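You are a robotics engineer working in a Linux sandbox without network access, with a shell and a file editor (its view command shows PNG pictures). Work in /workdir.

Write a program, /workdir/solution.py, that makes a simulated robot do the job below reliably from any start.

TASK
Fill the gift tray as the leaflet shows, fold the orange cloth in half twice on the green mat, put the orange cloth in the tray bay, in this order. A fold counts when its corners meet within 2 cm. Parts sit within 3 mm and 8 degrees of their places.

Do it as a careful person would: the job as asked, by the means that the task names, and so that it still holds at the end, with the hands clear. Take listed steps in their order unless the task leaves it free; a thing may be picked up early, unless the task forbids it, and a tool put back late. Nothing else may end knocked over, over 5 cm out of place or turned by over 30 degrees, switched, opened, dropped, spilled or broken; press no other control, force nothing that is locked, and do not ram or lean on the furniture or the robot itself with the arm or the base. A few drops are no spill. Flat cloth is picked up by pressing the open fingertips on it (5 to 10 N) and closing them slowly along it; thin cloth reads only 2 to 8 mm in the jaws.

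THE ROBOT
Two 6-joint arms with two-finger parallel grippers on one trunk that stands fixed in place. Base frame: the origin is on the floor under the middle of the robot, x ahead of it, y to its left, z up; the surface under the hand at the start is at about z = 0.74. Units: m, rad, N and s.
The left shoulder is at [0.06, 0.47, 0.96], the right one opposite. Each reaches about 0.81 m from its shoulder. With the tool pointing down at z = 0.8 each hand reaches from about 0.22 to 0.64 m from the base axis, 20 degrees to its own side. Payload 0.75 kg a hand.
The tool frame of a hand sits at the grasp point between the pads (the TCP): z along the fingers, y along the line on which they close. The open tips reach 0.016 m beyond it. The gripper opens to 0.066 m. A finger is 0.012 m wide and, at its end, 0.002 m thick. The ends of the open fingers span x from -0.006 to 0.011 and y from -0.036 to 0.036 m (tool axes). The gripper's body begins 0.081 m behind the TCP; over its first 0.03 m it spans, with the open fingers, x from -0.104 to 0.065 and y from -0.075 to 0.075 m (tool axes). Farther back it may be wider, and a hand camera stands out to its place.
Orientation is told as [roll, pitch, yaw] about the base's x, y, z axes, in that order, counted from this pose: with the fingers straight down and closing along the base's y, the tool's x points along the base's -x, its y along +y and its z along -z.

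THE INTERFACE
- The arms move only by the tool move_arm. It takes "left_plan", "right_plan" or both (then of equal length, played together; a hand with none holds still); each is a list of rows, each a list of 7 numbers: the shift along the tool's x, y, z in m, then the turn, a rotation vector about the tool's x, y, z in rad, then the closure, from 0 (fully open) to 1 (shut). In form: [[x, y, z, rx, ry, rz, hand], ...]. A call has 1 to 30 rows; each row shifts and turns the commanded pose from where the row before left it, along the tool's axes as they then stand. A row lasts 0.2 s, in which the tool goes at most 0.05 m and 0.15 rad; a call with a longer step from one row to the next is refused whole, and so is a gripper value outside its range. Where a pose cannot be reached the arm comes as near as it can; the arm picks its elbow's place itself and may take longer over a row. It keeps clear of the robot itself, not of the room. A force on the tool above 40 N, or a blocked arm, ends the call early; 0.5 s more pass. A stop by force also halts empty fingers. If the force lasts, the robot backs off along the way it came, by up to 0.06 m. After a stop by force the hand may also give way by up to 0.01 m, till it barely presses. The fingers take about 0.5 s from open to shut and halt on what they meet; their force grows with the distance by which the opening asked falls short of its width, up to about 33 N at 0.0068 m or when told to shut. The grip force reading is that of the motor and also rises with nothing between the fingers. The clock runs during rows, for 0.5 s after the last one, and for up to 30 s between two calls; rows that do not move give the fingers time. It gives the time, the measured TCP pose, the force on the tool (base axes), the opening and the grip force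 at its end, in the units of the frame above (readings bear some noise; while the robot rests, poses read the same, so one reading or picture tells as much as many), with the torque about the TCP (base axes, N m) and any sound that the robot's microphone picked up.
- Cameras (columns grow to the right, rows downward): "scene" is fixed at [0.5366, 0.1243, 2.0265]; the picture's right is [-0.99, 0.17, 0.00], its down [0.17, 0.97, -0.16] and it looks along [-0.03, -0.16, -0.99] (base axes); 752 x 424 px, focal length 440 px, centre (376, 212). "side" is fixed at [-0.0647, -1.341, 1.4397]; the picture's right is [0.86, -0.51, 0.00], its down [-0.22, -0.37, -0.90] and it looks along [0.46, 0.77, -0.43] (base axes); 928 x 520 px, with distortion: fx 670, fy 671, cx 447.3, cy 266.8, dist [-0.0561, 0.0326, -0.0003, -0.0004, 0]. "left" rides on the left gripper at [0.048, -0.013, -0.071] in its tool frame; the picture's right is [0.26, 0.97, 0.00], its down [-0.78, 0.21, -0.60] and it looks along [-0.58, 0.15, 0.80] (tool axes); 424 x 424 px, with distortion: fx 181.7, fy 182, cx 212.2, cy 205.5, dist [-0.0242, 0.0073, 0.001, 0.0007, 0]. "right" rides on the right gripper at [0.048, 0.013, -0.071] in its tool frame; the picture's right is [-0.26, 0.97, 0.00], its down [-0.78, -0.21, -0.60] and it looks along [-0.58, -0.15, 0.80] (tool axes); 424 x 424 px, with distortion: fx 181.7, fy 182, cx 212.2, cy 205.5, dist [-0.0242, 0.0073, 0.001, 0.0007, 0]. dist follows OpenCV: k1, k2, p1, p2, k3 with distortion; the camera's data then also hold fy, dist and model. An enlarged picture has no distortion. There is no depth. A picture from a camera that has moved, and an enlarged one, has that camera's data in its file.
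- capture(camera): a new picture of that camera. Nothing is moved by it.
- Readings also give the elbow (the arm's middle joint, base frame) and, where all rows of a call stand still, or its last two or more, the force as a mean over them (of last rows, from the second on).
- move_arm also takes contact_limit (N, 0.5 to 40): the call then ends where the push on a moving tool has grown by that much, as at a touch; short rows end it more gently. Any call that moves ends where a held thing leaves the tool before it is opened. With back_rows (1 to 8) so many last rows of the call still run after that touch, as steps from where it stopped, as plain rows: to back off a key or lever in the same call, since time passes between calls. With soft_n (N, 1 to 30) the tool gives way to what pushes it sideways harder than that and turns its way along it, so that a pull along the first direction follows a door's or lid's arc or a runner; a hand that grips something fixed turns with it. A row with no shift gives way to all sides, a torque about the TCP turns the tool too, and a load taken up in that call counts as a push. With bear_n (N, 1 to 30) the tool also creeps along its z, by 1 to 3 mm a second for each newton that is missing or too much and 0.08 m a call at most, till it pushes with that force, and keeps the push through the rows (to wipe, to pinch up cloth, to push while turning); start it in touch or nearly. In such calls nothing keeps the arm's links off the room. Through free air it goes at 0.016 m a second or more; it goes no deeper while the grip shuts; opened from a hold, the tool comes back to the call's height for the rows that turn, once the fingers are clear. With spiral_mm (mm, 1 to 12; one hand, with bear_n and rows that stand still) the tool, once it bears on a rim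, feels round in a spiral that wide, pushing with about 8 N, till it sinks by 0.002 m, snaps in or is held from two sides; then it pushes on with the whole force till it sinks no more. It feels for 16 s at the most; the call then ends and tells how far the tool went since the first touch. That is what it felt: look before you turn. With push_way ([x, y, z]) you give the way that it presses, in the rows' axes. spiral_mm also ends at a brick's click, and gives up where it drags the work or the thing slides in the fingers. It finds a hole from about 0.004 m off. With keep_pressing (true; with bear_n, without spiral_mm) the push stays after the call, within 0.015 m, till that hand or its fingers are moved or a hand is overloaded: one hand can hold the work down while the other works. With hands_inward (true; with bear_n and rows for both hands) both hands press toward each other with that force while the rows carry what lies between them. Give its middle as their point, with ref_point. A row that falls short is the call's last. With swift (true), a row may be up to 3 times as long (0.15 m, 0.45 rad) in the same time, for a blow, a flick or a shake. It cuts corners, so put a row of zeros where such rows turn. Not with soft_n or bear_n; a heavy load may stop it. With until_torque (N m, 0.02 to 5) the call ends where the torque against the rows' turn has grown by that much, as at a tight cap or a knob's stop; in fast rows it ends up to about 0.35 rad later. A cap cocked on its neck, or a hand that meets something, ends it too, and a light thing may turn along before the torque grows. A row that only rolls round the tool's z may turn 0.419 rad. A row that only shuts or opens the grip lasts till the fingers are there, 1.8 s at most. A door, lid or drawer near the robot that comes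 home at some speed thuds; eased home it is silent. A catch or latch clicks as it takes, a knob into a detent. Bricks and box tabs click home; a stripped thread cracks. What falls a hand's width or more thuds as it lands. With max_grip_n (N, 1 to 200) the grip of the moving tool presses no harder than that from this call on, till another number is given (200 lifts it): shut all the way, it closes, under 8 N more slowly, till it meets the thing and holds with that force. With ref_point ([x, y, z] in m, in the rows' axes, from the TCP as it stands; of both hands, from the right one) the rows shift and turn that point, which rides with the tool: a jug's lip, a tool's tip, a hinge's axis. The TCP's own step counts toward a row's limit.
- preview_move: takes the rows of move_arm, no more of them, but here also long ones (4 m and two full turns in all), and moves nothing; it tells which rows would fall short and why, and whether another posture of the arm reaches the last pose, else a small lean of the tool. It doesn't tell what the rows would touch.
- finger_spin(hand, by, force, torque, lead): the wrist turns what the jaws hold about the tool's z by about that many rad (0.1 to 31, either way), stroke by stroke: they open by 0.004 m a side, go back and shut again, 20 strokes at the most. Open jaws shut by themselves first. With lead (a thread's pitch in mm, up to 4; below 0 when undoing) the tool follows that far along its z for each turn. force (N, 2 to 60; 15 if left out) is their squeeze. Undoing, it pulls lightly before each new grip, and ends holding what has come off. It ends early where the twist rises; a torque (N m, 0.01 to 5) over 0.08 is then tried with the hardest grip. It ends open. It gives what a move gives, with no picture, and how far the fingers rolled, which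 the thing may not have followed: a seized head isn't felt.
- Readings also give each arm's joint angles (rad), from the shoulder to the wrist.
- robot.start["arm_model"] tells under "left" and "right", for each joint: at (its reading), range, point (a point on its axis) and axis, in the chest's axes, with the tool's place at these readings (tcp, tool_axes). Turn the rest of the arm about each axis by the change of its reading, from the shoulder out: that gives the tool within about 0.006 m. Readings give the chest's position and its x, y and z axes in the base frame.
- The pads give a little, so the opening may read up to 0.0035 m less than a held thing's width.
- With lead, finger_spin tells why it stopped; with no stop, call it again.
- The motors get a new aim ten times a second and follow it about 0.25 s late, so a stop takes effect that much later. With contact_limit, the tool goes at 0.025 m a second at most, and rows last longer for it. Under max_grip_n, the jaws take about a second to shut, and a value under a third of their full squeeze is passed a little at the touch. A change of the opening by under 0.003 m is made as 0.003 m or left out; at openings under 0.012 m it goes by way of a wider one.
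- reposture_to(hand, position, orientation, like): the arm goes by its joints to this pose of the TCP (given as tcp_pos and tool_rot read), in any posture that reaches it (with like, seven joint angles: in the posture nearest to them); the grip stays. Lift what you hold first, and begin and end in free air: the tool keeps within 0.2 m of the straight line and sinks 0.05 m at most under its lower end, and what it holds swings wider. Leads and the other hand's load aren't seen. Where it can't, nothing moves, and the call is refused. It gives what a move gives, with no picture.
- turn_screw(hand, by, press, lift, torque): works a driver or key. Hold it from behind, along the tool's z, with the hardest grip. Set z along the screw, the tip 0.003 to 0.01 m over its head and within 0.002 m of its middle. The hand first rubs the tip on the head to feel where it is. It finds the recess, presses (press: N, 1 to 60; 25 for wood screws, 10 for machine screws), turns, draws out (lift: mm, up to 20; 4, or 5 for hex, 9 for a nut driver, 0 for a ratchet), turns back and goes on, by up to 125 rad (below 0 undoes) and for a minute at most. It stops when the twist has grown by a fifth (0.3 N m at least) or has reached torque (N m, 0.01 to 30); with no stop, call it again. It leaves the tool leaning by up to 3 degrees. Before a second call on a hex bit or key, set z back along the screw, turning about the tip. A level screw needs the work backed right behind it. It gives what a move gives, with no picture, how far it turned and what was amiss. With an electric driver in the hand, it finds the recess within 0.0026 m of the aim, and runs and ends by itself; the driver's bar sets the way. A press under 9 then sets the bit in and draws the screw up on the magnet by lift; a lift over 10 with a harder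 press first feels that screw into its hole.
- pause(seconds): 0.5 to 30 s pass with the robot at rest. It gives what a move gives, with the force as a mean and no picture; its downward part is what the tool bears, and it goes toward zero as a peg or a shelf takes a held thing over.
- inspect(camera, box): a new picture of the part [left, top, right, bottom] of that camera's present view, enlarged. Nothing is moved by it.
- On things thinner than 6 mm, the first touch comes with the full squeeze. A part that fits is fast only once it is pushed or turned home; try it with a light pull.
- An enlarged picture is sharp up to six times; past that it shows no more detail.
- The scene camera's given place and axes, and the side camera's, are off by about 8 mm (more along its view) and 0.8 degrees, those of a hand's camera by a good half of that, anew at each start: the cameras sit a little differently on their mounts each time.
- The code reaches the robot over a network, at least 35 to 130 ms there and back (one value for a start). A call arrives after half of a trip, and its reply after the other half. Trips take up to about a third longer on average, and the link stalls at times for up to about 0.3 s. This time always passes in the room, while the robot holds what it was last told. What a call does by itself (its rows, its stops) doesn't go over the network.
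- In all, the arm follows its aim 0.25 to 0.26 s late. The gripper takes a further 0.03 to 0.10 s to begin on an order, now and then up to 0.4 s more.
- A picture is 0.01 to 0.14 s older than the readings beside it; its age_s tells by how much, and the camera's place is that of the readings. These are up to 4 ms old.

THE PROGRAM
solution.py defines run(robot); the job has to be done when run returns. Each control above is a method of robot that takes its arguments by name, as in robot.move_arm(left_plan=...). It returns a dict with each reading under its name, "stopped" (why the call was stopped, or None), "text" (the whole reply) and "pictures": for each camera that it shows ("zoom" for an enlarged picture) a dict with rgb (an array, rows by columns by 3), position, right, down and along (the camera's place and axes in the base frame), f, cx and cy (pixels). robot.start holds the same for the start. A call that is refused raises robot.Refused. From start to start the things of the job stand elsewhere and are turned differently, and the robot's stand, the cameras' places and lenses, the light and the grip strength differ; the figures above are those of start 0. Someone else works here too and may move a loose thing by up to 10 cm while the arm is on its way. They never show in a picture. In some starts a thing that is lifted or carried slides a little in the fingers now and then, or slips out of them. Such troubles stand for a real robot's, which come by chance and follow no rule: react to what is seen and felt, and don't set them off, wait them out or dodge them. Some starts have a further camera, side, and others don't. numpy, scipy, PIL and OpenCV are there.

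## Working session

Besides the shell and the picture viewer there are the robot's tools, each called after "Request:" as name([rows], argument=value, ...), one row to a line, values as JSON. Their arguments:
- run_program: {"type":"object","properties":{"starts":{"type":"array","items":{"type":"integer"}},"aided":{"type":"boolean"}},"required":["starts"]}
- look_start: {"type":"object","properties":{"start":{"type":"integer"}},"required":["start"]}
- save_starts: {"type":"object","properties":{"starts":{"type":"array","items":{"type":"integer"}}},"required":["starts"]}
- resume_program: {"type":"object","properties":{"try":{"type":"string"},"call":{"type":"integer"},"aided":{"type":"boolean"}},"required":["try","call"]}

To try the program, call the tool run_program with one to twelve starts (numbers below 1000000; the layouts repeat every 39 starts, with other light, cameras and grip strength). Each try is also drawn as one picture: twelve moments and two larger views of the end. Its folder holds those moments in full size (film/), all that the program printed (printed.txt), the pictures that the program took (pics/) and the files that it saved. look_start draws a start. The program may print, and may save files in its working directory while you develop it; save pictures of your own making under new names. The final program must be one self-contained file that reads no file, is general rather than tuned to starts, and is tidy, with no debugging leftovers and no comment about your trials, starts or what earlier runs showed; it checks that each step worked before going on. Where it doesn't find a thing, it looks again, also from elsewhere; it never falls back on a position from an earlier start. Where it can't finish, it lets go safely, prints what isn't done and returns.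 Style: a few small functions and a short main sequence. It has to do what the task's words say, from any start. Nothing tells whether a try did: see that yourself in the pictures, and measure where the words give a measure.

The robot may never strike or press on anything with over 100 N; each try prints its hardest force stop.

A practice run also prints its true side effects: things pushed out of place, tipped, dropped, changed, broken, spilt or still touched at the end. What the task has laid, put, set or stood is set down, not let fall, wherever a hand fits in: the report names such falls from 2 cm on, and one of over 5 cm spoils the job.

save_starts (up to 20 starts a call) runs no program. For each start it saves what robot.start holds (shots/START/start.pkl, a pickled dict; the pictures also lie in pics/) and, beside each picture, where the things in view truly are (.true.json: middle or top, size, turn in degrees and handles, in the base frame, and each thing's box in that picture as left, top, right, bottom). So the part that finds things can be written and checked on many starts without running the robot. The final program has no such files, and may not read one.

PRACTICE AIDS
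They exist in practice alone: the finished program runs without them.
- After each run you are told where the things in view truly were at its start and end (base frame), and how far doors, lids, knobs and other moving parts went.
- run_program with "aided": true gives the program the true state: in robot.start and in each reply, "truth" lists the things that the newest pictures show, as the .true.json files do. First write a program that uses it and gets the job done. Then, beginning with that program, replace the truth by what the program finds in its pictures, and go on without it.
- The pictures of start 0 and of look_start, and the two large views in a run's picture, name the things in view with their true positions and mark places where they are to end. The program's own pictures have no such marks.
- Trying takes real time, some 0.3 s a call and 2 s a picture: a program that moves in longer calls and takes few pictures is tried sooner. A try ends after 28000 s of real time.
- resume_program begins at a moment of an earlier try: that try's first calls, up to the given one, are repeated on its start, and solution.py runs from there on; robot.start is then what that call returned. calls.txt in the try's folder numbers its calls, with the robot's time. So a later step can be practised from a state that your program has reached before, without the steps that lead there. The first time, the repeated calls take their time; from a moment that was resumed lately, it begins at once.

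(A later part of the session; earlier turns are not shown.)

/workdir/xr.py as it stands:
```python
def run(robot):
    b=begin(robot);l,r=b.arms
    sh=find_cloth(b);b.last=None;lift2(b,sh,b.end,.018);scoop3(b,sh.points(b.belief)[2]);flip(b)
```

View /workdir/tmp/a.png

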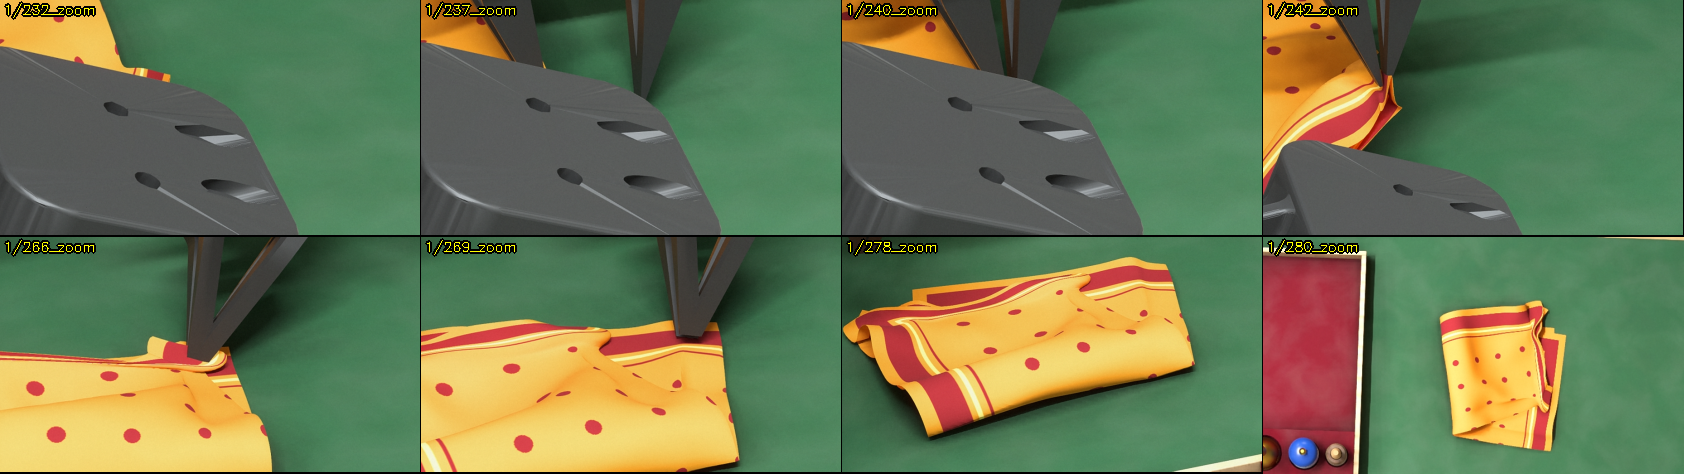

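```bash
cd /workdir; ls; wc -l src/*.py; cat mk.sh rs.sh lg.sh; cat src/a_geom.py
```

```text
__pycache__
an1.py
an2.py
an3.py
base.py
dbg.py
dev.py
fit1.py
fit2.py
fs.py
last.py
lg.sh
mk.sh
mk2.sh
old
pics
rs.sh
runs
sh.py
shots
solution.py
sp.py
src
stack.py
start0
t1.py
tmp
tools_sheet.py
x1.py
x10r.py
x11r.py
x12r.py
x13r.py
x14r.py
x15r.py
x16r.py
x17r.py
x18.py
x18r.py
x19r.py
x2.py
x20.py
x20r.py
x21.py
x21r.py
x22.py
x23.py
x24.py
x25.py
x26.py
x27.py
x28.py
x29.py
x2r.py
x3r.py
x4r.py
x5r.py
x6r.py
x7r.py
x8.py
x8r.py
x9r.py
xbase.py
xr.py
y1.py
y2.py
y3.py
y4.py
y5.py
y6.py
y7.py
y8.py
y9.py
z1.py
z2.py
z3.py
z4.py
z5.py
z6.py
  459 src/a_geom.py
  196 src/b_arm.py
   92 src/c_chart.py
   98 src/d_bench.py
  216 src/e_parts.py
  240 src/f_cloth.py
 1301 total
#!/bin/bash
# usage: [CP=runs/NNN_startS/cp_N.pkl] ./mk.sh files...   (debug build)
cat src/[a-y]_*.py dbg.py "$@" > solution.py
[ -n "$CP" ] && python3 -c "import zlib,base64;print('CP=',repr(base64.b64encode(zlib.compress(open('$CP','rb').read()))))" >> solution.py
python3 -m py_compile solution.py
#!/bin/bash
# usage: ./rs.sh runs/NNN_startS/cp_N.pkl 'python statements' [extra files]
printf 'def run(robot):\n    b=begin(robot);l,r=b.arms\n    %s\n' "$2" > xr.py
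CP=$1 ./mk.sh "${@:3}" xr.py
#!/bin/bash
# lg.sh START|- FROM TO
d=$(ls -d runs/*_start${1/-/*} | tail -1); awk -v a=$2 -v b=$3 '$1>=a && $1<=b' $d/log.txt | cut -c1-${4:-220}
import cv2
import numpy as np
from scipy.ndimage import gaussian_filter, map_coordinates
from scipy.optimize import linear_sum_assignment
from scipy.spatial.transform import Rotation

TABLE = 0.74
UP = np.array([0.0, 0.0, 1.0])
MM = 0.001
DEG = np.pi / 180

# Half length, half width, wall, rim height and floor height of the tray.
TRAY_X, TRAY_Y, WALL, RIM, FLOOR = 0.153, 0.122, 0.006, 0.024, 0.005
CLOTH = 0.34
BAY_X, BLOCK_X, WELL_X, WELL_FLOOR = -0.031, 0.085, 0.116, 0.012
# The leaflet's row of wells from left to right: (y on the tray, radius).
WELLS = {"stand": (0.094, 0.0147), "blue jar": (0.053, 0.0197), "bell": (0.0023, 0.0227),
         "green jar": (-0.046, 0.0197), "candlestick": (-0.092, 0.0177)}

# For each part that goes into another: which one, and how high in it its foot rests.
SOCKETS = {"stick": ("stand", 0.022), "candle": ("candlestick", 0.0295)}

# Profiles of the turned parts as (radius, height) in mm.
JAR = [(16.2, 0), (18, 1.8), (18, 32), (16.5, 37.5), (12, 42), (2.6, 44.5), (4.3, 47), (1.7, 51)]
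PROFILES = {
    "stand": [(11.2, 0), (13, 2), (13, 30), (11.3, 34)],
    "blue jar": JAR,
    "green jar": JAR,
    "bell": [(20, 0), (21, 1), (21, 2.5), (19, 6.5), (17.3, 14), (14.5, 29), (12, 34), (5.6, 38.5),
             (6.7, 50), (6.7, 74), (4, 79)],
    "candlestick": [(15, 0), (16, 1), (16, 3.5), (5.6, 9), (5.6, 22), (13, 27), (13, 43), (14, 45), (14, 46)],
    "candle": [(9, 0), (10, 1), (10, 45.5), (1.5, 51)],
    "stick": [(5, 0), (6, 1), (6, 30), (3, 36)],
}


# ---------------------------------------------------------------- poses

def pose(position=(0, 0, 0), rotvec=(0, 0, 0)):
    T = np.eye(4)
    T[:3, :3] = cv2.Rodrigues(np.array(rotvec, float))[0]
    T[:3, 3] = position
    return T


def nudge(v):
    """The pose of a six-vector: a shift and a rotation vector."""
    return pose(v[:3], v[3:])


def six(T):
    return np.r_[T[:3, 3], Rotation.from_matrix(T[:3, :3]).as_rotvec()]


def inv(T):
    out = np.eye(4)
    out[:3, :3] = T[:3, :3].T
    out[:3, 3] = -T[:3, 3] @ T[:3, :3]
    return out


def carry(T, points):
    return np.asarray(points) @ T[:3, :3].T + T[:3, 3]


def unit(v):
    return v / np.maximum(np.linalg.norm(v, axis=-1, keepdims=True), 1e-12)


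def tool_pose(position, yaw=0.0, tilt=0.0, roll=0.0):
    """Fingers down, the camera's side facing away from yaw, the tips leaning toward yaw by tilt."""
    T = np.eye(4)
    T[:3, :3] = Rotation.from_euler("xyz", [roll, -tilt, yaw]).as_matrix() @ np.diag([-1.0, 1, -1])
    T[:3, 3] = position
    return T


TIP = pose((0.0035, 0, 0.017))


def tip_pose(position, yaw=0.0, tilt=0.0, roll=0.0):
    """The tool's pose with the middle between its fingertips at position."""
    return tool_pose(position, yaw, tilt, roll) @ inv(TIP)


def stance(T):
    """The fingertips' position, yaw, tilt and roll of a tool pose."""
    roll, pitch, yaw = Rotation.from_matrix(T[:3, :3] * (-1, 1, -1)).as_euler("xyz")
    return np.r_[(T @ TIP)[:3, 3], yaw, -pitch, roll]


def shifted(T, by):
    return pose(by) @ T


def circle(radius, z, n=48):
    a = np.linspace(0, 2 * np.pi, n + 1)
    return np.c_[radius * np.cos(a), radius * np.sin(a), np.full(n + 1, z)]


# ---------------------------------------------------------------- pictures

class View:
    """One picture with its lens; stated is the camera's pose as the robot tells it."""

    def __init__(self, picture):
        self.rgb = np.asarray(picture["rgb"])
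        self.size = np.array(self.rgb.shape[1::-1])
        self.focal = np.array([picture["f"], picture.get("fy", picture["f"])])
        self.centre = np.array([picture["cx"], picture["cy"]])
        self.dist = np.array(picture.get("dist", np.zeros(5)), float)
        self.stated = pose(picture["position"])
        axes = np.column_stack([picture[k] for k in ("right", "down", "along")])
        self.stated[:3, :3] = Rotation.from_matrix(axes).as_matrix()
        self.smooth = cv2.GaussianBlur(self.rgb.astype(np.float32), (0, 0), 0.7)

    def project(self, points):
        """Pixels of points in the camera's frame."""
        xy = np.clip(points[..., :2] / np.maximum(points[..., 2:], 1e-3), -3, 3)
        x, y = xy[..., 0], xy[..., 1]
        k1, k2, p1, p2, k3 = self.dist
        r = x * x + y * y
        bent = xy * (1 + r * (k1 + r * (k2 + r * k3)))[..., None]
        bent += np.stack([2 * p1 * x * y + p2 * (r + 2 * x * x), p1 * (r + 2 * y * y) + 2 * p2 * x * y], -1)
        return self.centre + self.focal * bent

    def shows(self, pixels, margin=2):
        return ((pixels > margin) & (pixels < self.size - margin)).all(-1)

    def colours(self, pixels):
        at = [pixels[..., 1] - 0.5, pixels[..., 0] - 0.5]
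        return np.stack([map_coordinates(self.smooth[..., c], at, order=1, mode="nearest") for c in range(3)], -1)

    def edge_profiles(self, pixels, normals, contrast, offsets):
        """Along each normal: how surely the wanted kind of edge is there (0 to 1), and how steep it is."""
        line = pixels[:, None] + offsets[None, :, None] * normals[:, None]
        inner, outer = self.colours(line - normals[:, None]), self.colours(line + normals[:, None])
        change = np.log(inner + 12) - np.log(outer + 12)
        light = change.mean(-1)
        any_hue = np.sqrt(((change - light[..., None]) ** 2).sum(-1) * 2 + 0.05 * light ** 2)
        strength = np.where(contrast.any(1)[:, None], (change * contrast[:, None]).sum(-1), any_hue)
        sure = np.clip((strength - 0.05) / 0.17, 0, 1) * self.shows(line)
        return sure, np.linalg.norm(inner - outer, axis=-1)


def is_black(rgb):
    return (rgb.max(-1) < 70) & (np.ptp(rgb, axis=-1) < 16)


# ---------------------------------------------------------------- models of what is seen

# How the log colour falls across an edge, from its left to its right as seen from outside the body.
ANY, WARM, PALE, DARK, HOLLOW = (0, 0, 0), (1, -1, 0), (-1, 1, 0), (-0.3, -0.3, -0.3), (-1.6, 0, 0)


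def chain(points, contrast):
    """Rows (start, end, contrast) for the edges along a line of points."""
    points = np.asarray(points, float)
    return np.c_[points[:-1], points[1:], np.tile(contrast, (len(points) - 1, 1))]


def ray_points(eye, points, axis, levels):
    """Where the rays from eye through the points cross the levels, and how far along that is."""
    way = points - eye
    t = (levels[None] - eye[axis]) / np.where(abs(way[:, axis]) < 1e-9, 1e-9, way[:, axis])[:, None]
    return eye + t[..., None] * way[:, None], t


class Part:
    """A turned part on the table, or riding on a carrier: the fingers, the tray or another part."""

    def __init__(self, name):
        self.name, self.keys, self.carrier, self.seat = name, [name], None, None
        self.radii, self.heights = np.array(PROFILES[name], float).T * MM
        self.radius, self.height = self.radii.max(), self.heights[-1]
        self.levels = np.unique(np.r_[self.heights, np.arange(0, self.height, 0.002)])

    def put(self, belief, carrier, seat, sigma):
        self.carrier, self.seat = carrier, seat
        self.keys = [self.name] + (carrier.keys if carrier else [])
        belief.reset(self.name, 0, sigma)

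    def pose(self, state):
        own = self.seat @ nudge(np.r_[state[self.name], 0])
        return self.carrier.pose(state) @ own if self.carrier else own

    def edges(self, eye):
        rows = [chain(circle(r, z), ANY) for r, z in zip(self.radii, self.heights)]
        heading, away = np.arctan2(eye[1], eye[0]), max(np.hypot(*eye[:2]), 1e-6)
        for i, slope in enumerate(np.diff(self.radii) / np.diff(self.heights)):
            grazing = (self.radii[i] + slope * (eye[2] - self.heights[i])) / away
            for a in (heading + np.arccos(grazing) * np.array([-1, 1]) if abs(grazing) < 1 else []):
                r, z = self.radii[i:i + 2], self.heights[i:i + 2]
                rows.append(chain(np.c_[r * np.cos(a), r * np.sin(a), z], ANY))
        rows = np.vstack(rows)
        return rows[~self.hides(eye, (rows[:, :3] + rows[:, 3:6]) / 2, -0.15 * MM, np.inf)]

    def hides(self, eye, points, margin=0.001, reach=1.0):
        at, t = ray_points(eye, points, 2, self.levels)
        inside = np.hypot(at[..., 0], at[..., 1]) < np.interp(self.levels, self.heights, self.radii) + margin
        return (inside & (t > 0) & (t < reach)).any(1)


class Tray:
    keys = ["tray"]

    def pose(self, state):
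        x, y, yaw = state["tray"]
        return pose((x, y, TABLE), UP * yaw)

    def edges(self, eye):
        rows = [chain(circle(r, RIM) + (WELL_X, y, 0), HOLLOW) for y, r in WELLS.values()]
        for out in np.array([(1.0, 0, 0), (0, 1, 0), (-1, 0, 0), (0, -1, 0)]):
            along = np.cross(UP, out)
            half, length = abs(out) @ (TRAY_X, TRAY_Y, 0), abs(along) @ (TRAY_X, TRAY_Y, 0)
            line = np.linspace(-1, 1, 31)[:, None] * along * (length - 0.012)
            outer, inner = line + out * half, line[::-1] + out * (half - WALL)
            outer[:, 2] = RIM if eye @ out < half else 0
            inner[:, 2] = np.where((eye @ out > half - WALL) | (inner[:, 0] > BLOCK_X), RIM, FLOOR)
            rows += [chain(outer, WARM), chain(inner, PALE)]
        rows = np.vstack(rows)
        low = (rows[:, 2] == FLOOR) | (rows[:, 5] == FLOOR)
        crossing = ray_points(eye, rows[:, :3], 2, np.array([RIM]))[0][:, 0]
        in_bay = (abs(crossing[:, :2] - (BAY_X, 0)) < TRAY_Y - WALL).all(1)
        return rows[~low | (in_bay & (rows[:, 2] == rows[:, 5]))]

    def hides(self, eye, points):
        at = ray_points(eye, points, 2, np.array([RIM]))[0][:, 0]
        return (points[:, 2] < RIM + MM) & (abs(at[:, :2]) < (TRAY_X + MM, TRAY_Y + MM)).all(1)


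class Oblong:
    """A flat rectangle on the table, with the numbers x, y, yaw and its two half sides."""
    CORNERS = np.array([(-1.0, 1, 0), (-1, -1, 0), (1, -1, 0), (1, 1, 0)])

    def __init__(self, name, contrast, height):
        self.keys, self.height = [name], height
        self.rows = np.vstack([chain(np.linspace(a, b, 40), contrast)
                               for a, b in zip(self.CORNERS, np.roll(self.CORNERS, -1, 0))])

    def pose(self, state):
        x, y, yaw, a, b = state[self.keys[0]]
        return pose((x, y, TABLE + self.height), UP * yaw) @ np.diag([a, b, 1, 1])

    def edges(self, eye):
        return self.rows


class Sheet:
    """The cloth's outline: a ring of points, with the numbers x, y, yaw and how far each point is off its place."""

    def __init__(self, belief, place, ring, sigma, play):
        self.name, self.ring = f"cloth of {len(ring)}", np.array(ring, float)
        belief.reset(self.name, np.r_[place, np.zeros(self.ring.size)], np.r_[sigma, np.full(self.ring.size, play)])
        self.hems = [Hem(self, i) for i in range(len(ring))]

    def points(self, state):
        x, y, yaw, *off = state[self.name]
        flat = self.ring + np.reshape(off, (-1, 2))
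        return carry(pose((x, y, TABLE), UP * yaw), np.c_[flat, np.zeros(len(flat))])


class Hem:
    """The cloth's edge from one point of its outline to the next."""
    ROWS = chain(np.linspace((0.04, 0, 0.002), (0.96, 0, 0.002), 16), WARM)

    def __init__(self, sheet, index):
        self.sheet, self.index, self.keys = sheet, index, [sheet.name]

    def pose(self, state):
        start, end = np.roll(self.sheet.points(state), -self.index, 0)[:2]
        T = pose(start)
        T[:3, 0] = end - start
        return T

    def edges(self, eye):
        return self.ROWS


def in_fingers(points, opening, margin):
    """Which points of the tool's frame lie within margin of a finger."""
    x, y, z = points[..., 0], abs(points[..., 1]) - opening / 2, points[..., 2]
    levels = [-0.081, -0.045, -0.028, -0.015, 0.0175]
    return ((z < 0.0175 + margin) & (z > -0.081)
            & (x > np.interp(z, levels, [-0.026, -0.023, -0.017, -0.0125, -0.0015]) - margin)
            & (x < np.interp(z, levels, [0.026, 0.025, 0.019, 0.015, 0.0085]) + margin)
            & (y > np.interp(z, levels, [0.002, 0.005, 0.004, 0.003, 0.0]) - margin)
            & (y < np.interp(z, levels, [0.042, 0.042, 0.031, 0.015, 0.002]) + margin))


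class Fingers:
    """The two fingers as the hand's own camera sees them."""
    keys = []
    OUTLINE = np.array([(15.1, 14.6, -15), (8.4, 0.65, 17.7), (-1.4, 0.1, 16.4), (-21.2, 5.5, -40)]) * MM

    def __init__(self, hand):
        self.hand = hand

    def pose(self, state):
        return self.hand.true(state)

    def edges(self, eye):
        line = self.OUTLINE + (0, self.hand.opening / 2, 0)
        return np.vstack([chain(line, DARK), chain(line[::-1] * (1, -1, 1), DARK)])

    def hides(self, eye, points):
        at, t = ray_points(eye, points, 2, np.arange(-0.064, 0.0185, 0.0015))
        lean = in_fingers(at, self.hand.opening, 0.0012) & (t > 0) & (t < 1)
        return lean.any(1) | (points[:, 2] < eye[2] + 0.01)


# ---------------------------------------------------------------- fitting models to pictures

class Belief(dict):
    """Named groups of numbers with their joint covariance, updated picture by picture."""

    def __init__(self):
        super().__init__()
        self.slots, self.cov = {}, np.zeros((0, 0))

    def reset(self, name, mean, sigma):
        if name not in self.slots:
            self.slots[name] = len(self.cov) + np.arange(len(sigma))
            self.cov = np.pad(self.cov, (0, len(sigma)))
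        slot = self.slots[name]
        self[name] = np.zeros(len(slot)) + mean
        self.cov[slot] = self.cov[:, slot] = 0
        self.cov[slot, slot] = np.square(sigma)

    def loosen(self, name, sigma):
        self.cov[self.slots[name], self.slots[name]] += np.square(sigma)

    def fade(self, name, kept, sigma):
        """Lets numbers drift back toward zero, with sigma as their spread when all is forgotten."""
        slot = self.slots[name]
        self[name] = self[name] * kept
        self.cov[slot] *= kept
        self.cov[:, slot] *= kept
        self.loosen(name, sigma * np.sqrt(1 - kept ** 2))

    def sigma(self, name):
        return np.sqrt(np.diag(self.cov)[self.slots[name]])

    def modes(self, names):
        """Columns by which all numbers move for independent unit errors in the named ones."""
        rows = np.concatenate([self.slots[n] for n in dict.fromkeys(names)])
        root = np.linalg.cholesky(self.cov[np.ix_(rows, rows)] + 1e-14 * np.eye(len(rows)))
        return np.linalg.solve(root, self.cov[rows]).T

    def shifted(self, change):
        return {name: self[name] + change[slot] for name, slot in self.slots.items()}


class Outline:
    """Points along the visible edges of some bodies, and how their pixels move with the modes."""

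    def __init__(self, view, camera, bodies, covers, belief, modes, e):
        def placed(e):
            state = belief.shifted(modes @ e)
            to_camera = inv(camera.pose(state))
            return [to_camera @ b.pose(state) for b in bodies]

        state = belief.shifted(modes @ e)
        here = placed(e)
        others = np.array([placed(e + 1e-3 * step) for step in np.eye(len(e))])
        blocks = [(b, inv(b.pose(state)) @ camera.pose(state)) for b in covers]
        columns = []
        for i, (body, T) in enumerate(zip(bodies, here)):
            points, tangents, contrast = self.sample(view, body.edges(inv(T)[:3, 3]), T)
            seen = view.shows(view.project(carry(T, points)), 4)
            for cover, to_cover in blocks:
                if cover is not body:
                    seen[seen] = ~cover.hides(to_cover[:3, 3], carry(to_cover @ T, points[seen]))
            points, tangents, contrast = points[seen], tangents[seen], contrast[seen]
            pixels = view.project(carry(T, points))
            along = unit(view.project(carry(T, points + 1e-5 * tangents)) - pixels)
            moved = view.project(np.einsum("kij,nj->nki", others[:, i, :3], np.c_[points, np.ones(len(points))]))
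            columns.append((pixels, along[:, ::-1] * (-1, 1), contrast, (moved - pixels[:, None]) / 1e-3,
                            np.full(len(points), i)))
        self.pixels, self.normals, self.contrast, motion, self.owner = map(np.concatenate, zip(*columns))
        self.slopes = np.einsum("nki,ni->nk", motion, self.normals)
        self.counts = np.bincount(self.owner, minlength=len(bodies))

    @staticmethod
    def sample(view, rows, T):
        ends = carry(T, rows[:, :6].reshape(-1, 2, 3))
        pixels = view.project(ends)
        useful = (ends[..., 2] > 0.01).all(1) & view.shows(pixels, -view.size.min() / 2).any(1)
        rows, lengths = rows[useful], np.linalg.norm(pixels[useful, 1] - pixels[useful, 0], axis=1)
        total = np.r_[0, np.cumsum(lengths)]
        at = np.interp(np.arange(1, total[-1], max(2.5, total[-1] / 400)), total, np.arange(len(total)))
        rows, way = rows[at.astype(int)], rows[at.astype(int), 3:6] - rows[at.astype(int), :3]
        return rows[:, :3] + (at % 1)[:, None] * way, unit(way), rows[:, 6:]


def coarse_match(view, outline, e, spread, rng):
    """The best of many random tries round e, drawn ever closer. Gives it and the spread left."""
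    reach = int(np.clip(3.5 * np.sqrt((outline.slopes ** 2).sum(1).max()) * spread, 5, 70))
    sure, _ = view.edge_profiles(outline.pixels, outline.normals, outline.contrast, np.arange(-reach, reach + 1.0))
    weights = 1 / np.sqrt(outline.counts[outline.owner] + 30)
    sure = np.pad(sure * weights[:, None], ((0, 0), (1, 1)))
    best, root = np.zeros(len(e)), np.eye(len(e)) * spread
    for _ in range(6):
        tries = best + rng.standard_normal((1200, len(e))) @ root
        blur = max(0.3 * np.sqrt(((outline.slopes @ root.T) ** 2).sum(1).mean()), 0.7)
        soft = gaussian_filter(sure, (0, blur), mode="constant") * np.sqrt(1 + (blur / 1.2) ** 2)
        columns = np.clip(np.rint(tries @ outline.slopes.T).astype(int) + reach + 1, 0, 2 * reach + 2)
        score = 3 * np.minimum(soft, weights[:, None])[np.arange(len(sure)), columns].sum(1)
        elite = tries[np.argsort(score - 0.5 * ((e + tries) ** 2).sum(1))[-60:]]
        best = elite.mean(0)
        root = np.linalg.cholesky(np.cov(elite.T) + 0.15 * root.T @ root).T
    return e + best


def fine_match(view, outline, e, reach):
    """One robust step toward the nearest edges. Gives e, its information, and which points lie on edges."""
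    offsets = np.arange(-reach - 0.5, reach + 0.6, 0.5)
    sure, steep = view.edge_profiles(outline.pixels, outline.normals, outline.contrast, offsets)
    peak = np.zeros(steep.shape, bool)
    peak[:, 1:-1] = (steep[:, 1:-1] >= steep[:, :-2]) & (steep[:, 1:-1] > steep[:, 2:])
    merit = peak * sure * steep ** 0.5 * np.exp(-0.5 * (offsets / reach) ** 2)
    rows, k = np.arange(len(merit)), merit.argmax(1).clip(1, len(offsets) - 2)
    a, b, c = steep[rows, k - 1], steep[rows, k], steep[rows, k + 1]
    found = offsets[k] + 0.25 * np.clip((a - c) / np.minimum(a - 2 * b + c, -1e-6), -1, 1)
    trust = (merit[rows, k] > 0) * sure[rows, k] / (0.6 ** 2 * (1 + outline.counts[outline.owner] / 25))
    step = np.zeros(len(e))
    for scale in np.geomspace(reach, max(0.6, reach / 4), 5):
        weighted = outline.slopes.T * trust / (1 + ((found - outline.slopes @ step) / scale) ** 2)
        information = np.eye(len(e)) + weighted @ outline.slopes
        step = np.linalg.solve(information, weighted @ found - e)
    return e + step, information, (trust > 0) & (sure[rows, k] > 0.3) & (abs(found - outline.slopes @ step) < 1.5)


class Fit:
    """Matches bodies to a view. support tells the share of each outline that lies on edges; keep() adopts it."""

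    def __init__(self, belief, view, camera, bodies, covers=(), search=1.0):
        self.belief, self.modes = belief, belief.modes(camera.keys + [k for b in bodies for k in b.keys])
        self.e, self.information = np.zeros(self.modes.shape[1]), np.eye(self.modes.shape[1])
        self.support, self.counts = dict.fromkeys(bodies, 0.0), dict.fromkeys(bodies, 0)
        rng = np.random.default_rng(0)
        for spread, reach in ((1.2 * search, 0), (0.4 * search, 0), (0, 5), (0, 3), (0, 2)):
            self.outline = outline = Outline(view, camera, bodies, covers, belief, self.modes, self.e)
            if len(outline.pixels) < 8:
                return
            if reach:
                self.e, self.information, self.on_edge = fine_match(view, outline, self.e, reach)
            elif np.sqrt((outline.slopes ** 2).sum(1).mean()) * spread > 1.5:
                self.e = coarse_match(view, outline, self.e, spread, rng)
        hits = np.bincount(outline.owner, self.on_edge, len(bodies))
        counts = np.bincount(outline.owner, self.on_edge | ~is_black(view.colours(outline.pixels)), len(bodies))
        self.support, self.counts = dict(zip(bodies, hits / np.maximum(counts, 1))), dict(zip(bodies, counts))

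    def state(self):
        return self.belief.shifted(self.modes @ self.e)

    def keep(self):
        self.belief.update(self.state())
        self.belief.cov -= self.modes @ (np.eye(len(self.e)) - np.linalg.inv(self.information)) @ self.modes.T
```

```bash
cd /workdir; cat src/b_arm.py
```

```text
# ---------------------------------------------------------------- arms

JOINTS = [0, 1, 3, 4, 5, 6]
# Half the way by which each joint's command can move before friction lets the joint follow.
PLAY = np.array([0.15, 0.62, 0.42, 0.28, 0.3, 0.22]) * DEG
SAG = np.array([0.0012] * 3 + [0.3 * DEG] * 3)
JAWS, REACH = 0.066, 0.597


def between(start, goal, step=0.03, count=1):
    """Tool poses that take the fingertips straight to goal and ease into it. The yaw never passes the back."""
    a, b = stance(start), stance(goal)
    steps = max(np.linalg.norm((b - a)[:3]) / step, np.linalg.norm((b - a)[3:]) / 0.12)
    shares = np.linspace(0, 1, int(max(count, np.ceil(steps))) + 1)[1:]
    eased = np.r_[shares[:-1], 1 - shares[0] / 3, 1] if step > 0.02 else shares
    return [tip_pose(s[:3], *s[3:]) for s in a + eased[:, None] * (b - a)]


class Arm:
    """One arm with its hand and camera. Goals are true poses; the belief holds how the readings err."""

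    def __init__(self, robot, belief, side):
        self.robot, self.belief, self.side = robot, belief, side
        model, chest = robot.start["arm_model"][side], np.array(robot.start["chest position"])
        self.rest, self.limits = np.array(model["at"])[JOINTS], np.array(model["range"])[JOINTS]
        self.pivots, self.axes = np.array(model["point"])[JOINTS] + chest, unit(np.array(model["axis"])[JOINTS])
        self.home = pose(model["tcp"] + chest, Rotation.from_matrix(np.transpose(model["tool_axes"])).as_rotvec())
        self.shoulder = self.pivots[1]
        self.keys = [f"{side} {what}" for what in ("joints", "tool", "sag", "mount", "base")]
        belief.reset(self.keys[0], 0, np.array([1, 1, 1, 2.5, 2.5, 2.5]) * DEG)
        belief.reset(self.keys[1], 0, [0.002] * 3 + [0.4 * DEG] * 3)
        belief.reset(self.keys[2], 0, SAG)
        belief.reset(self.keys[3], 0, [0.005] * 3 + [0.4 * DEG] * 3)
        belief.reset(self.keys[4], 0, [0.004, 0.004, 0.003])
        self.fingers = Fingers(self)
        self.q, self.slack, self.closure = self.rest, np.zeros(6), 0.0
        self.read(robot.start)
        self.aim = self.q
        self.mount = inv(self.forward(self.q)[0]) @ View(robot.start["pictures"][side]).stated

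    def forward(self, q):
        """The tool's pose and Jacobian at these joint angles."""
        T, pivots, axes = np.eye(4), [], []
        for pivot, axis, angle in zip(self.pivots, self.axes, q - self.rest):
            pivots.append(carry(T, pivot))
            axes.append(T[:3, :3] @ axis)
            turn = pose(rotvec=axis * angle)
            turn[:3, 3] = pivot - turn[:3, :3] @ pivot
            T = T @ turn
        T = T @ self.home
        return T, np.hstack([np.cross(axes, T[:3, 3] - pivots), axes]).T

    def solve(self, goal, q):
        for _ in range(25):
            T, J = self.forward(q)
            miss = np.r_[goal[:3, 3] - T[:3, 3], cv2.Rodrigues(goal[:3, :3] @ T[:3, :3].T)[0].ravel()]
            if abs(miss).max() < 1e-5:
                break
            step = np.linalg.solve(J.T @ J + 1e-6 * np.eye(6), J.T @ miss)
            q = np.clip(q + step / max(1, abs(step).max() / 0.4), *self.limits.T)
        return q

    def comfortable(self, T):
        """Joint angles from which solve finds the elbow-up posture for T."""
        heading = np.arctan2(*(self.wrist(T) - self.shoulder)[1::-1])
        return np.array([heading, 0.45, 1.5, 0, 1.2, heading - stance(T)[3]])

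    def wrist(self, T):
        return carry(T @ inv(self.home), self.pivots[4])

    def stretch(self, T):
        """How far the wrist is from the shoulder with the tool at T."""
        return np.linalg.norm(self.wrist(T) - self.shoulder)

    def true(self, state=None):
        joints, tool, sag, _, base = ((state or self.belief)[k] for k in self.keys)
        return shifted(self.forward(self.q + joints)[0] @ nudge(tool + sag), base)

    def tip(self):
        return (self.true() @ TIP)[:3, 3]

    def pose(self, state):
        """Where the hand's camera truly is."""
        return self.true(state) @ self.mount @ nudge(state[self.keys[3]])

    def read(self, reply):
        roll, pitch, yaw = reply[f"{self.side}_tool_rot"]
        self.arrive(tool_pose(reply[f"{self.side}_tcp_pos"], yaw, -pitch, roll),
                    np.array(reply[f"{self.side}_joint angles"])[JOINTS])
        self.opening = reply[f"{self.side}_grip_width"]
        self.force = np.array(reply[f"{self.side}_contact_force"])

    def arrive(self, reading, near):
        before, self.q = self.q, self.solve(reading, near)
        self.belief.fade(self.keys[2], np.exp(-np.linalg.norm(self.q - before) / 0.7), SAG)
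        return self.q - before

    def look(self, box=None):
        if box is None:
            view = View(self.robot.capture(camera=self.side)["pictures"][self.side])
        else:
            view = View(self.robot.inspect(camera=self.side, box=[int(v) for v in box])["pictures"]["zoom"])
        self.arrive(view.stated @ inv(self.mount), self.q)
        return view

    def rows(self, path, closures):
        """Rows that lead the true tool along the path, each joint's command ahead by its play."""
        joints, tool, sag, _, base = (self.belief[k] for k in self.keys)
        q, aim, rows = self.q, self.forward(self.aim)[0], []
        bias = self.aim - self.q - self.slack
        for goal, closure in zip(path, np.broadcast_to(closures, len(path))):
            goal = shifted(goal, -base) @ inv(nudge(tool + sag))
            goal = shifted(goal, -max(self.stretch(goal) - REACH, 0) * unit(self.wrist(goal) - self.shoulder))
            before, q = q, self.solve(goal, q + joints) - joints
            self.slack = np.clip(self.slack + 6 * (q - before), -PLAY, PLAY)
            self.aim = q + bias + self.slack
            row = six(inv(aim) @ self.forward(self.aim)[0])
            row /= max(1, np.linalg.norm(row[:3]) / 0.049, np.linalg.norm(row[3:]) / 0.148)
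            aim = aim @ nudge(row)
            rows.append([*map(float, row), float(closure)])
        self.aim, self.closure = self.solve(aim, self.aim), rows[-1][6]
        return rows

    def still(self, closures):
        """Rows that only work the jaws."""
        self.closure = float(closures[-1])
        return [[0.0] * 6 + [float(c)] for c in closures]

    def go(self, goal, closure=None, step=0.03, **options):
        return self.follow(between(self.true(), goal, step), closure, **options)

    def follow(self, path, closure=None, **options):
        return play({self: self.rows(path, self.closure if closure is None else closure)}, **options)

    def come_down(self, goal):
        """Backs off and comes down on the goal with a run-up in every joint, as they stick and jump from rest."""
        tip = (goal @ TIP)[:3, 3]
        out = unit((tip - self.shoulder) * (1, 1, 0))
        lean = (2.5 * np.cross(out, UP) + 1.5 * out) * DEG
        self.follow([pose(tip + UP * 0.01 * share, lean * share) @ pose(-tip) @ goal for share in (1, 1, 0.5, 0, 0, 0)])


def play(plans, **options):
    """Plays the rows of one or both arms. Gives why they were stopped, if they were."""
    arms = list(plans)
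    for first in range(0, len(plans[arms[0]]), 30):
        reply = arms[0].robot.move_arm(**{f"{a.side}_plan": plans[a][first:first + 30] for a in arms}, **options)
        for arm in arms:
            arm.read(reply)
            arm.reply = reply
            if reply["stopped"] or "bear_n" in options:
                arm.aim, arm.slack = arm.q, np.zeros(6)
        if reply["stopped"]:
            break
    return reply["stopped"]


def together(*ways, closure=None, step=0.03):
    """Takes arms along their ways in step with each other. Each way maps the arms to their next poses."""
    paths = {arm: [arm.true()] for arm in ways[0]}
    for way in ways:
        count = max(len(between(paths[arm][-1], way[arm], step)) for arm in paths)
        for arm, path in paths.items():
            path += between(path[-1], way[arm], step, count)
    return play({arm: arm.rows(path[1:], arm.closure if closure is None else closure) for arm, path in paths.items()})


def work_jaws(arms, opening, rows=3, **options):
    """Opens or shuts the jaws of arms at rest."""
    return play({arm: arm.still(np.linspace(arm.closure, 1 - opening / JAWS, rows + 1)[1:]) for arm in arms}, **options)


class Overhead:
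    """The fixed camera above the table."""
    keys = ["scene"]

    def __init__(self, robot, belief):
        self.robot, self.first = robot, View(robot.start["pictures"]["scene"])
        belief.reset("scene", 0, [0.008, 0.008, 0.016] + [0.8 * DEG] * 3)

    def pose(self, state):
        return self.first.stated @ nudge(state["scene"])

    def look(self, box=None):
        if box is None:
            return View(self.robot.capture(camera="scene")["pictures"]["scene"])
        return View(self.robot.inspect(camera="scene", box=[int(v) for v in box])["pictures"]["zoom"])


def box_round(view, camera, points, margin=4):
    """The part of the camera's view that holds these points."""
    pixels = view.project(carry(inv(camera), points))
    low = np.clip(pixels.min(0) - margin, 0, view.size - 24)
    return np.r_[low, np.clip(pixels.max(0) + margin, low + 24, view.size)]
```

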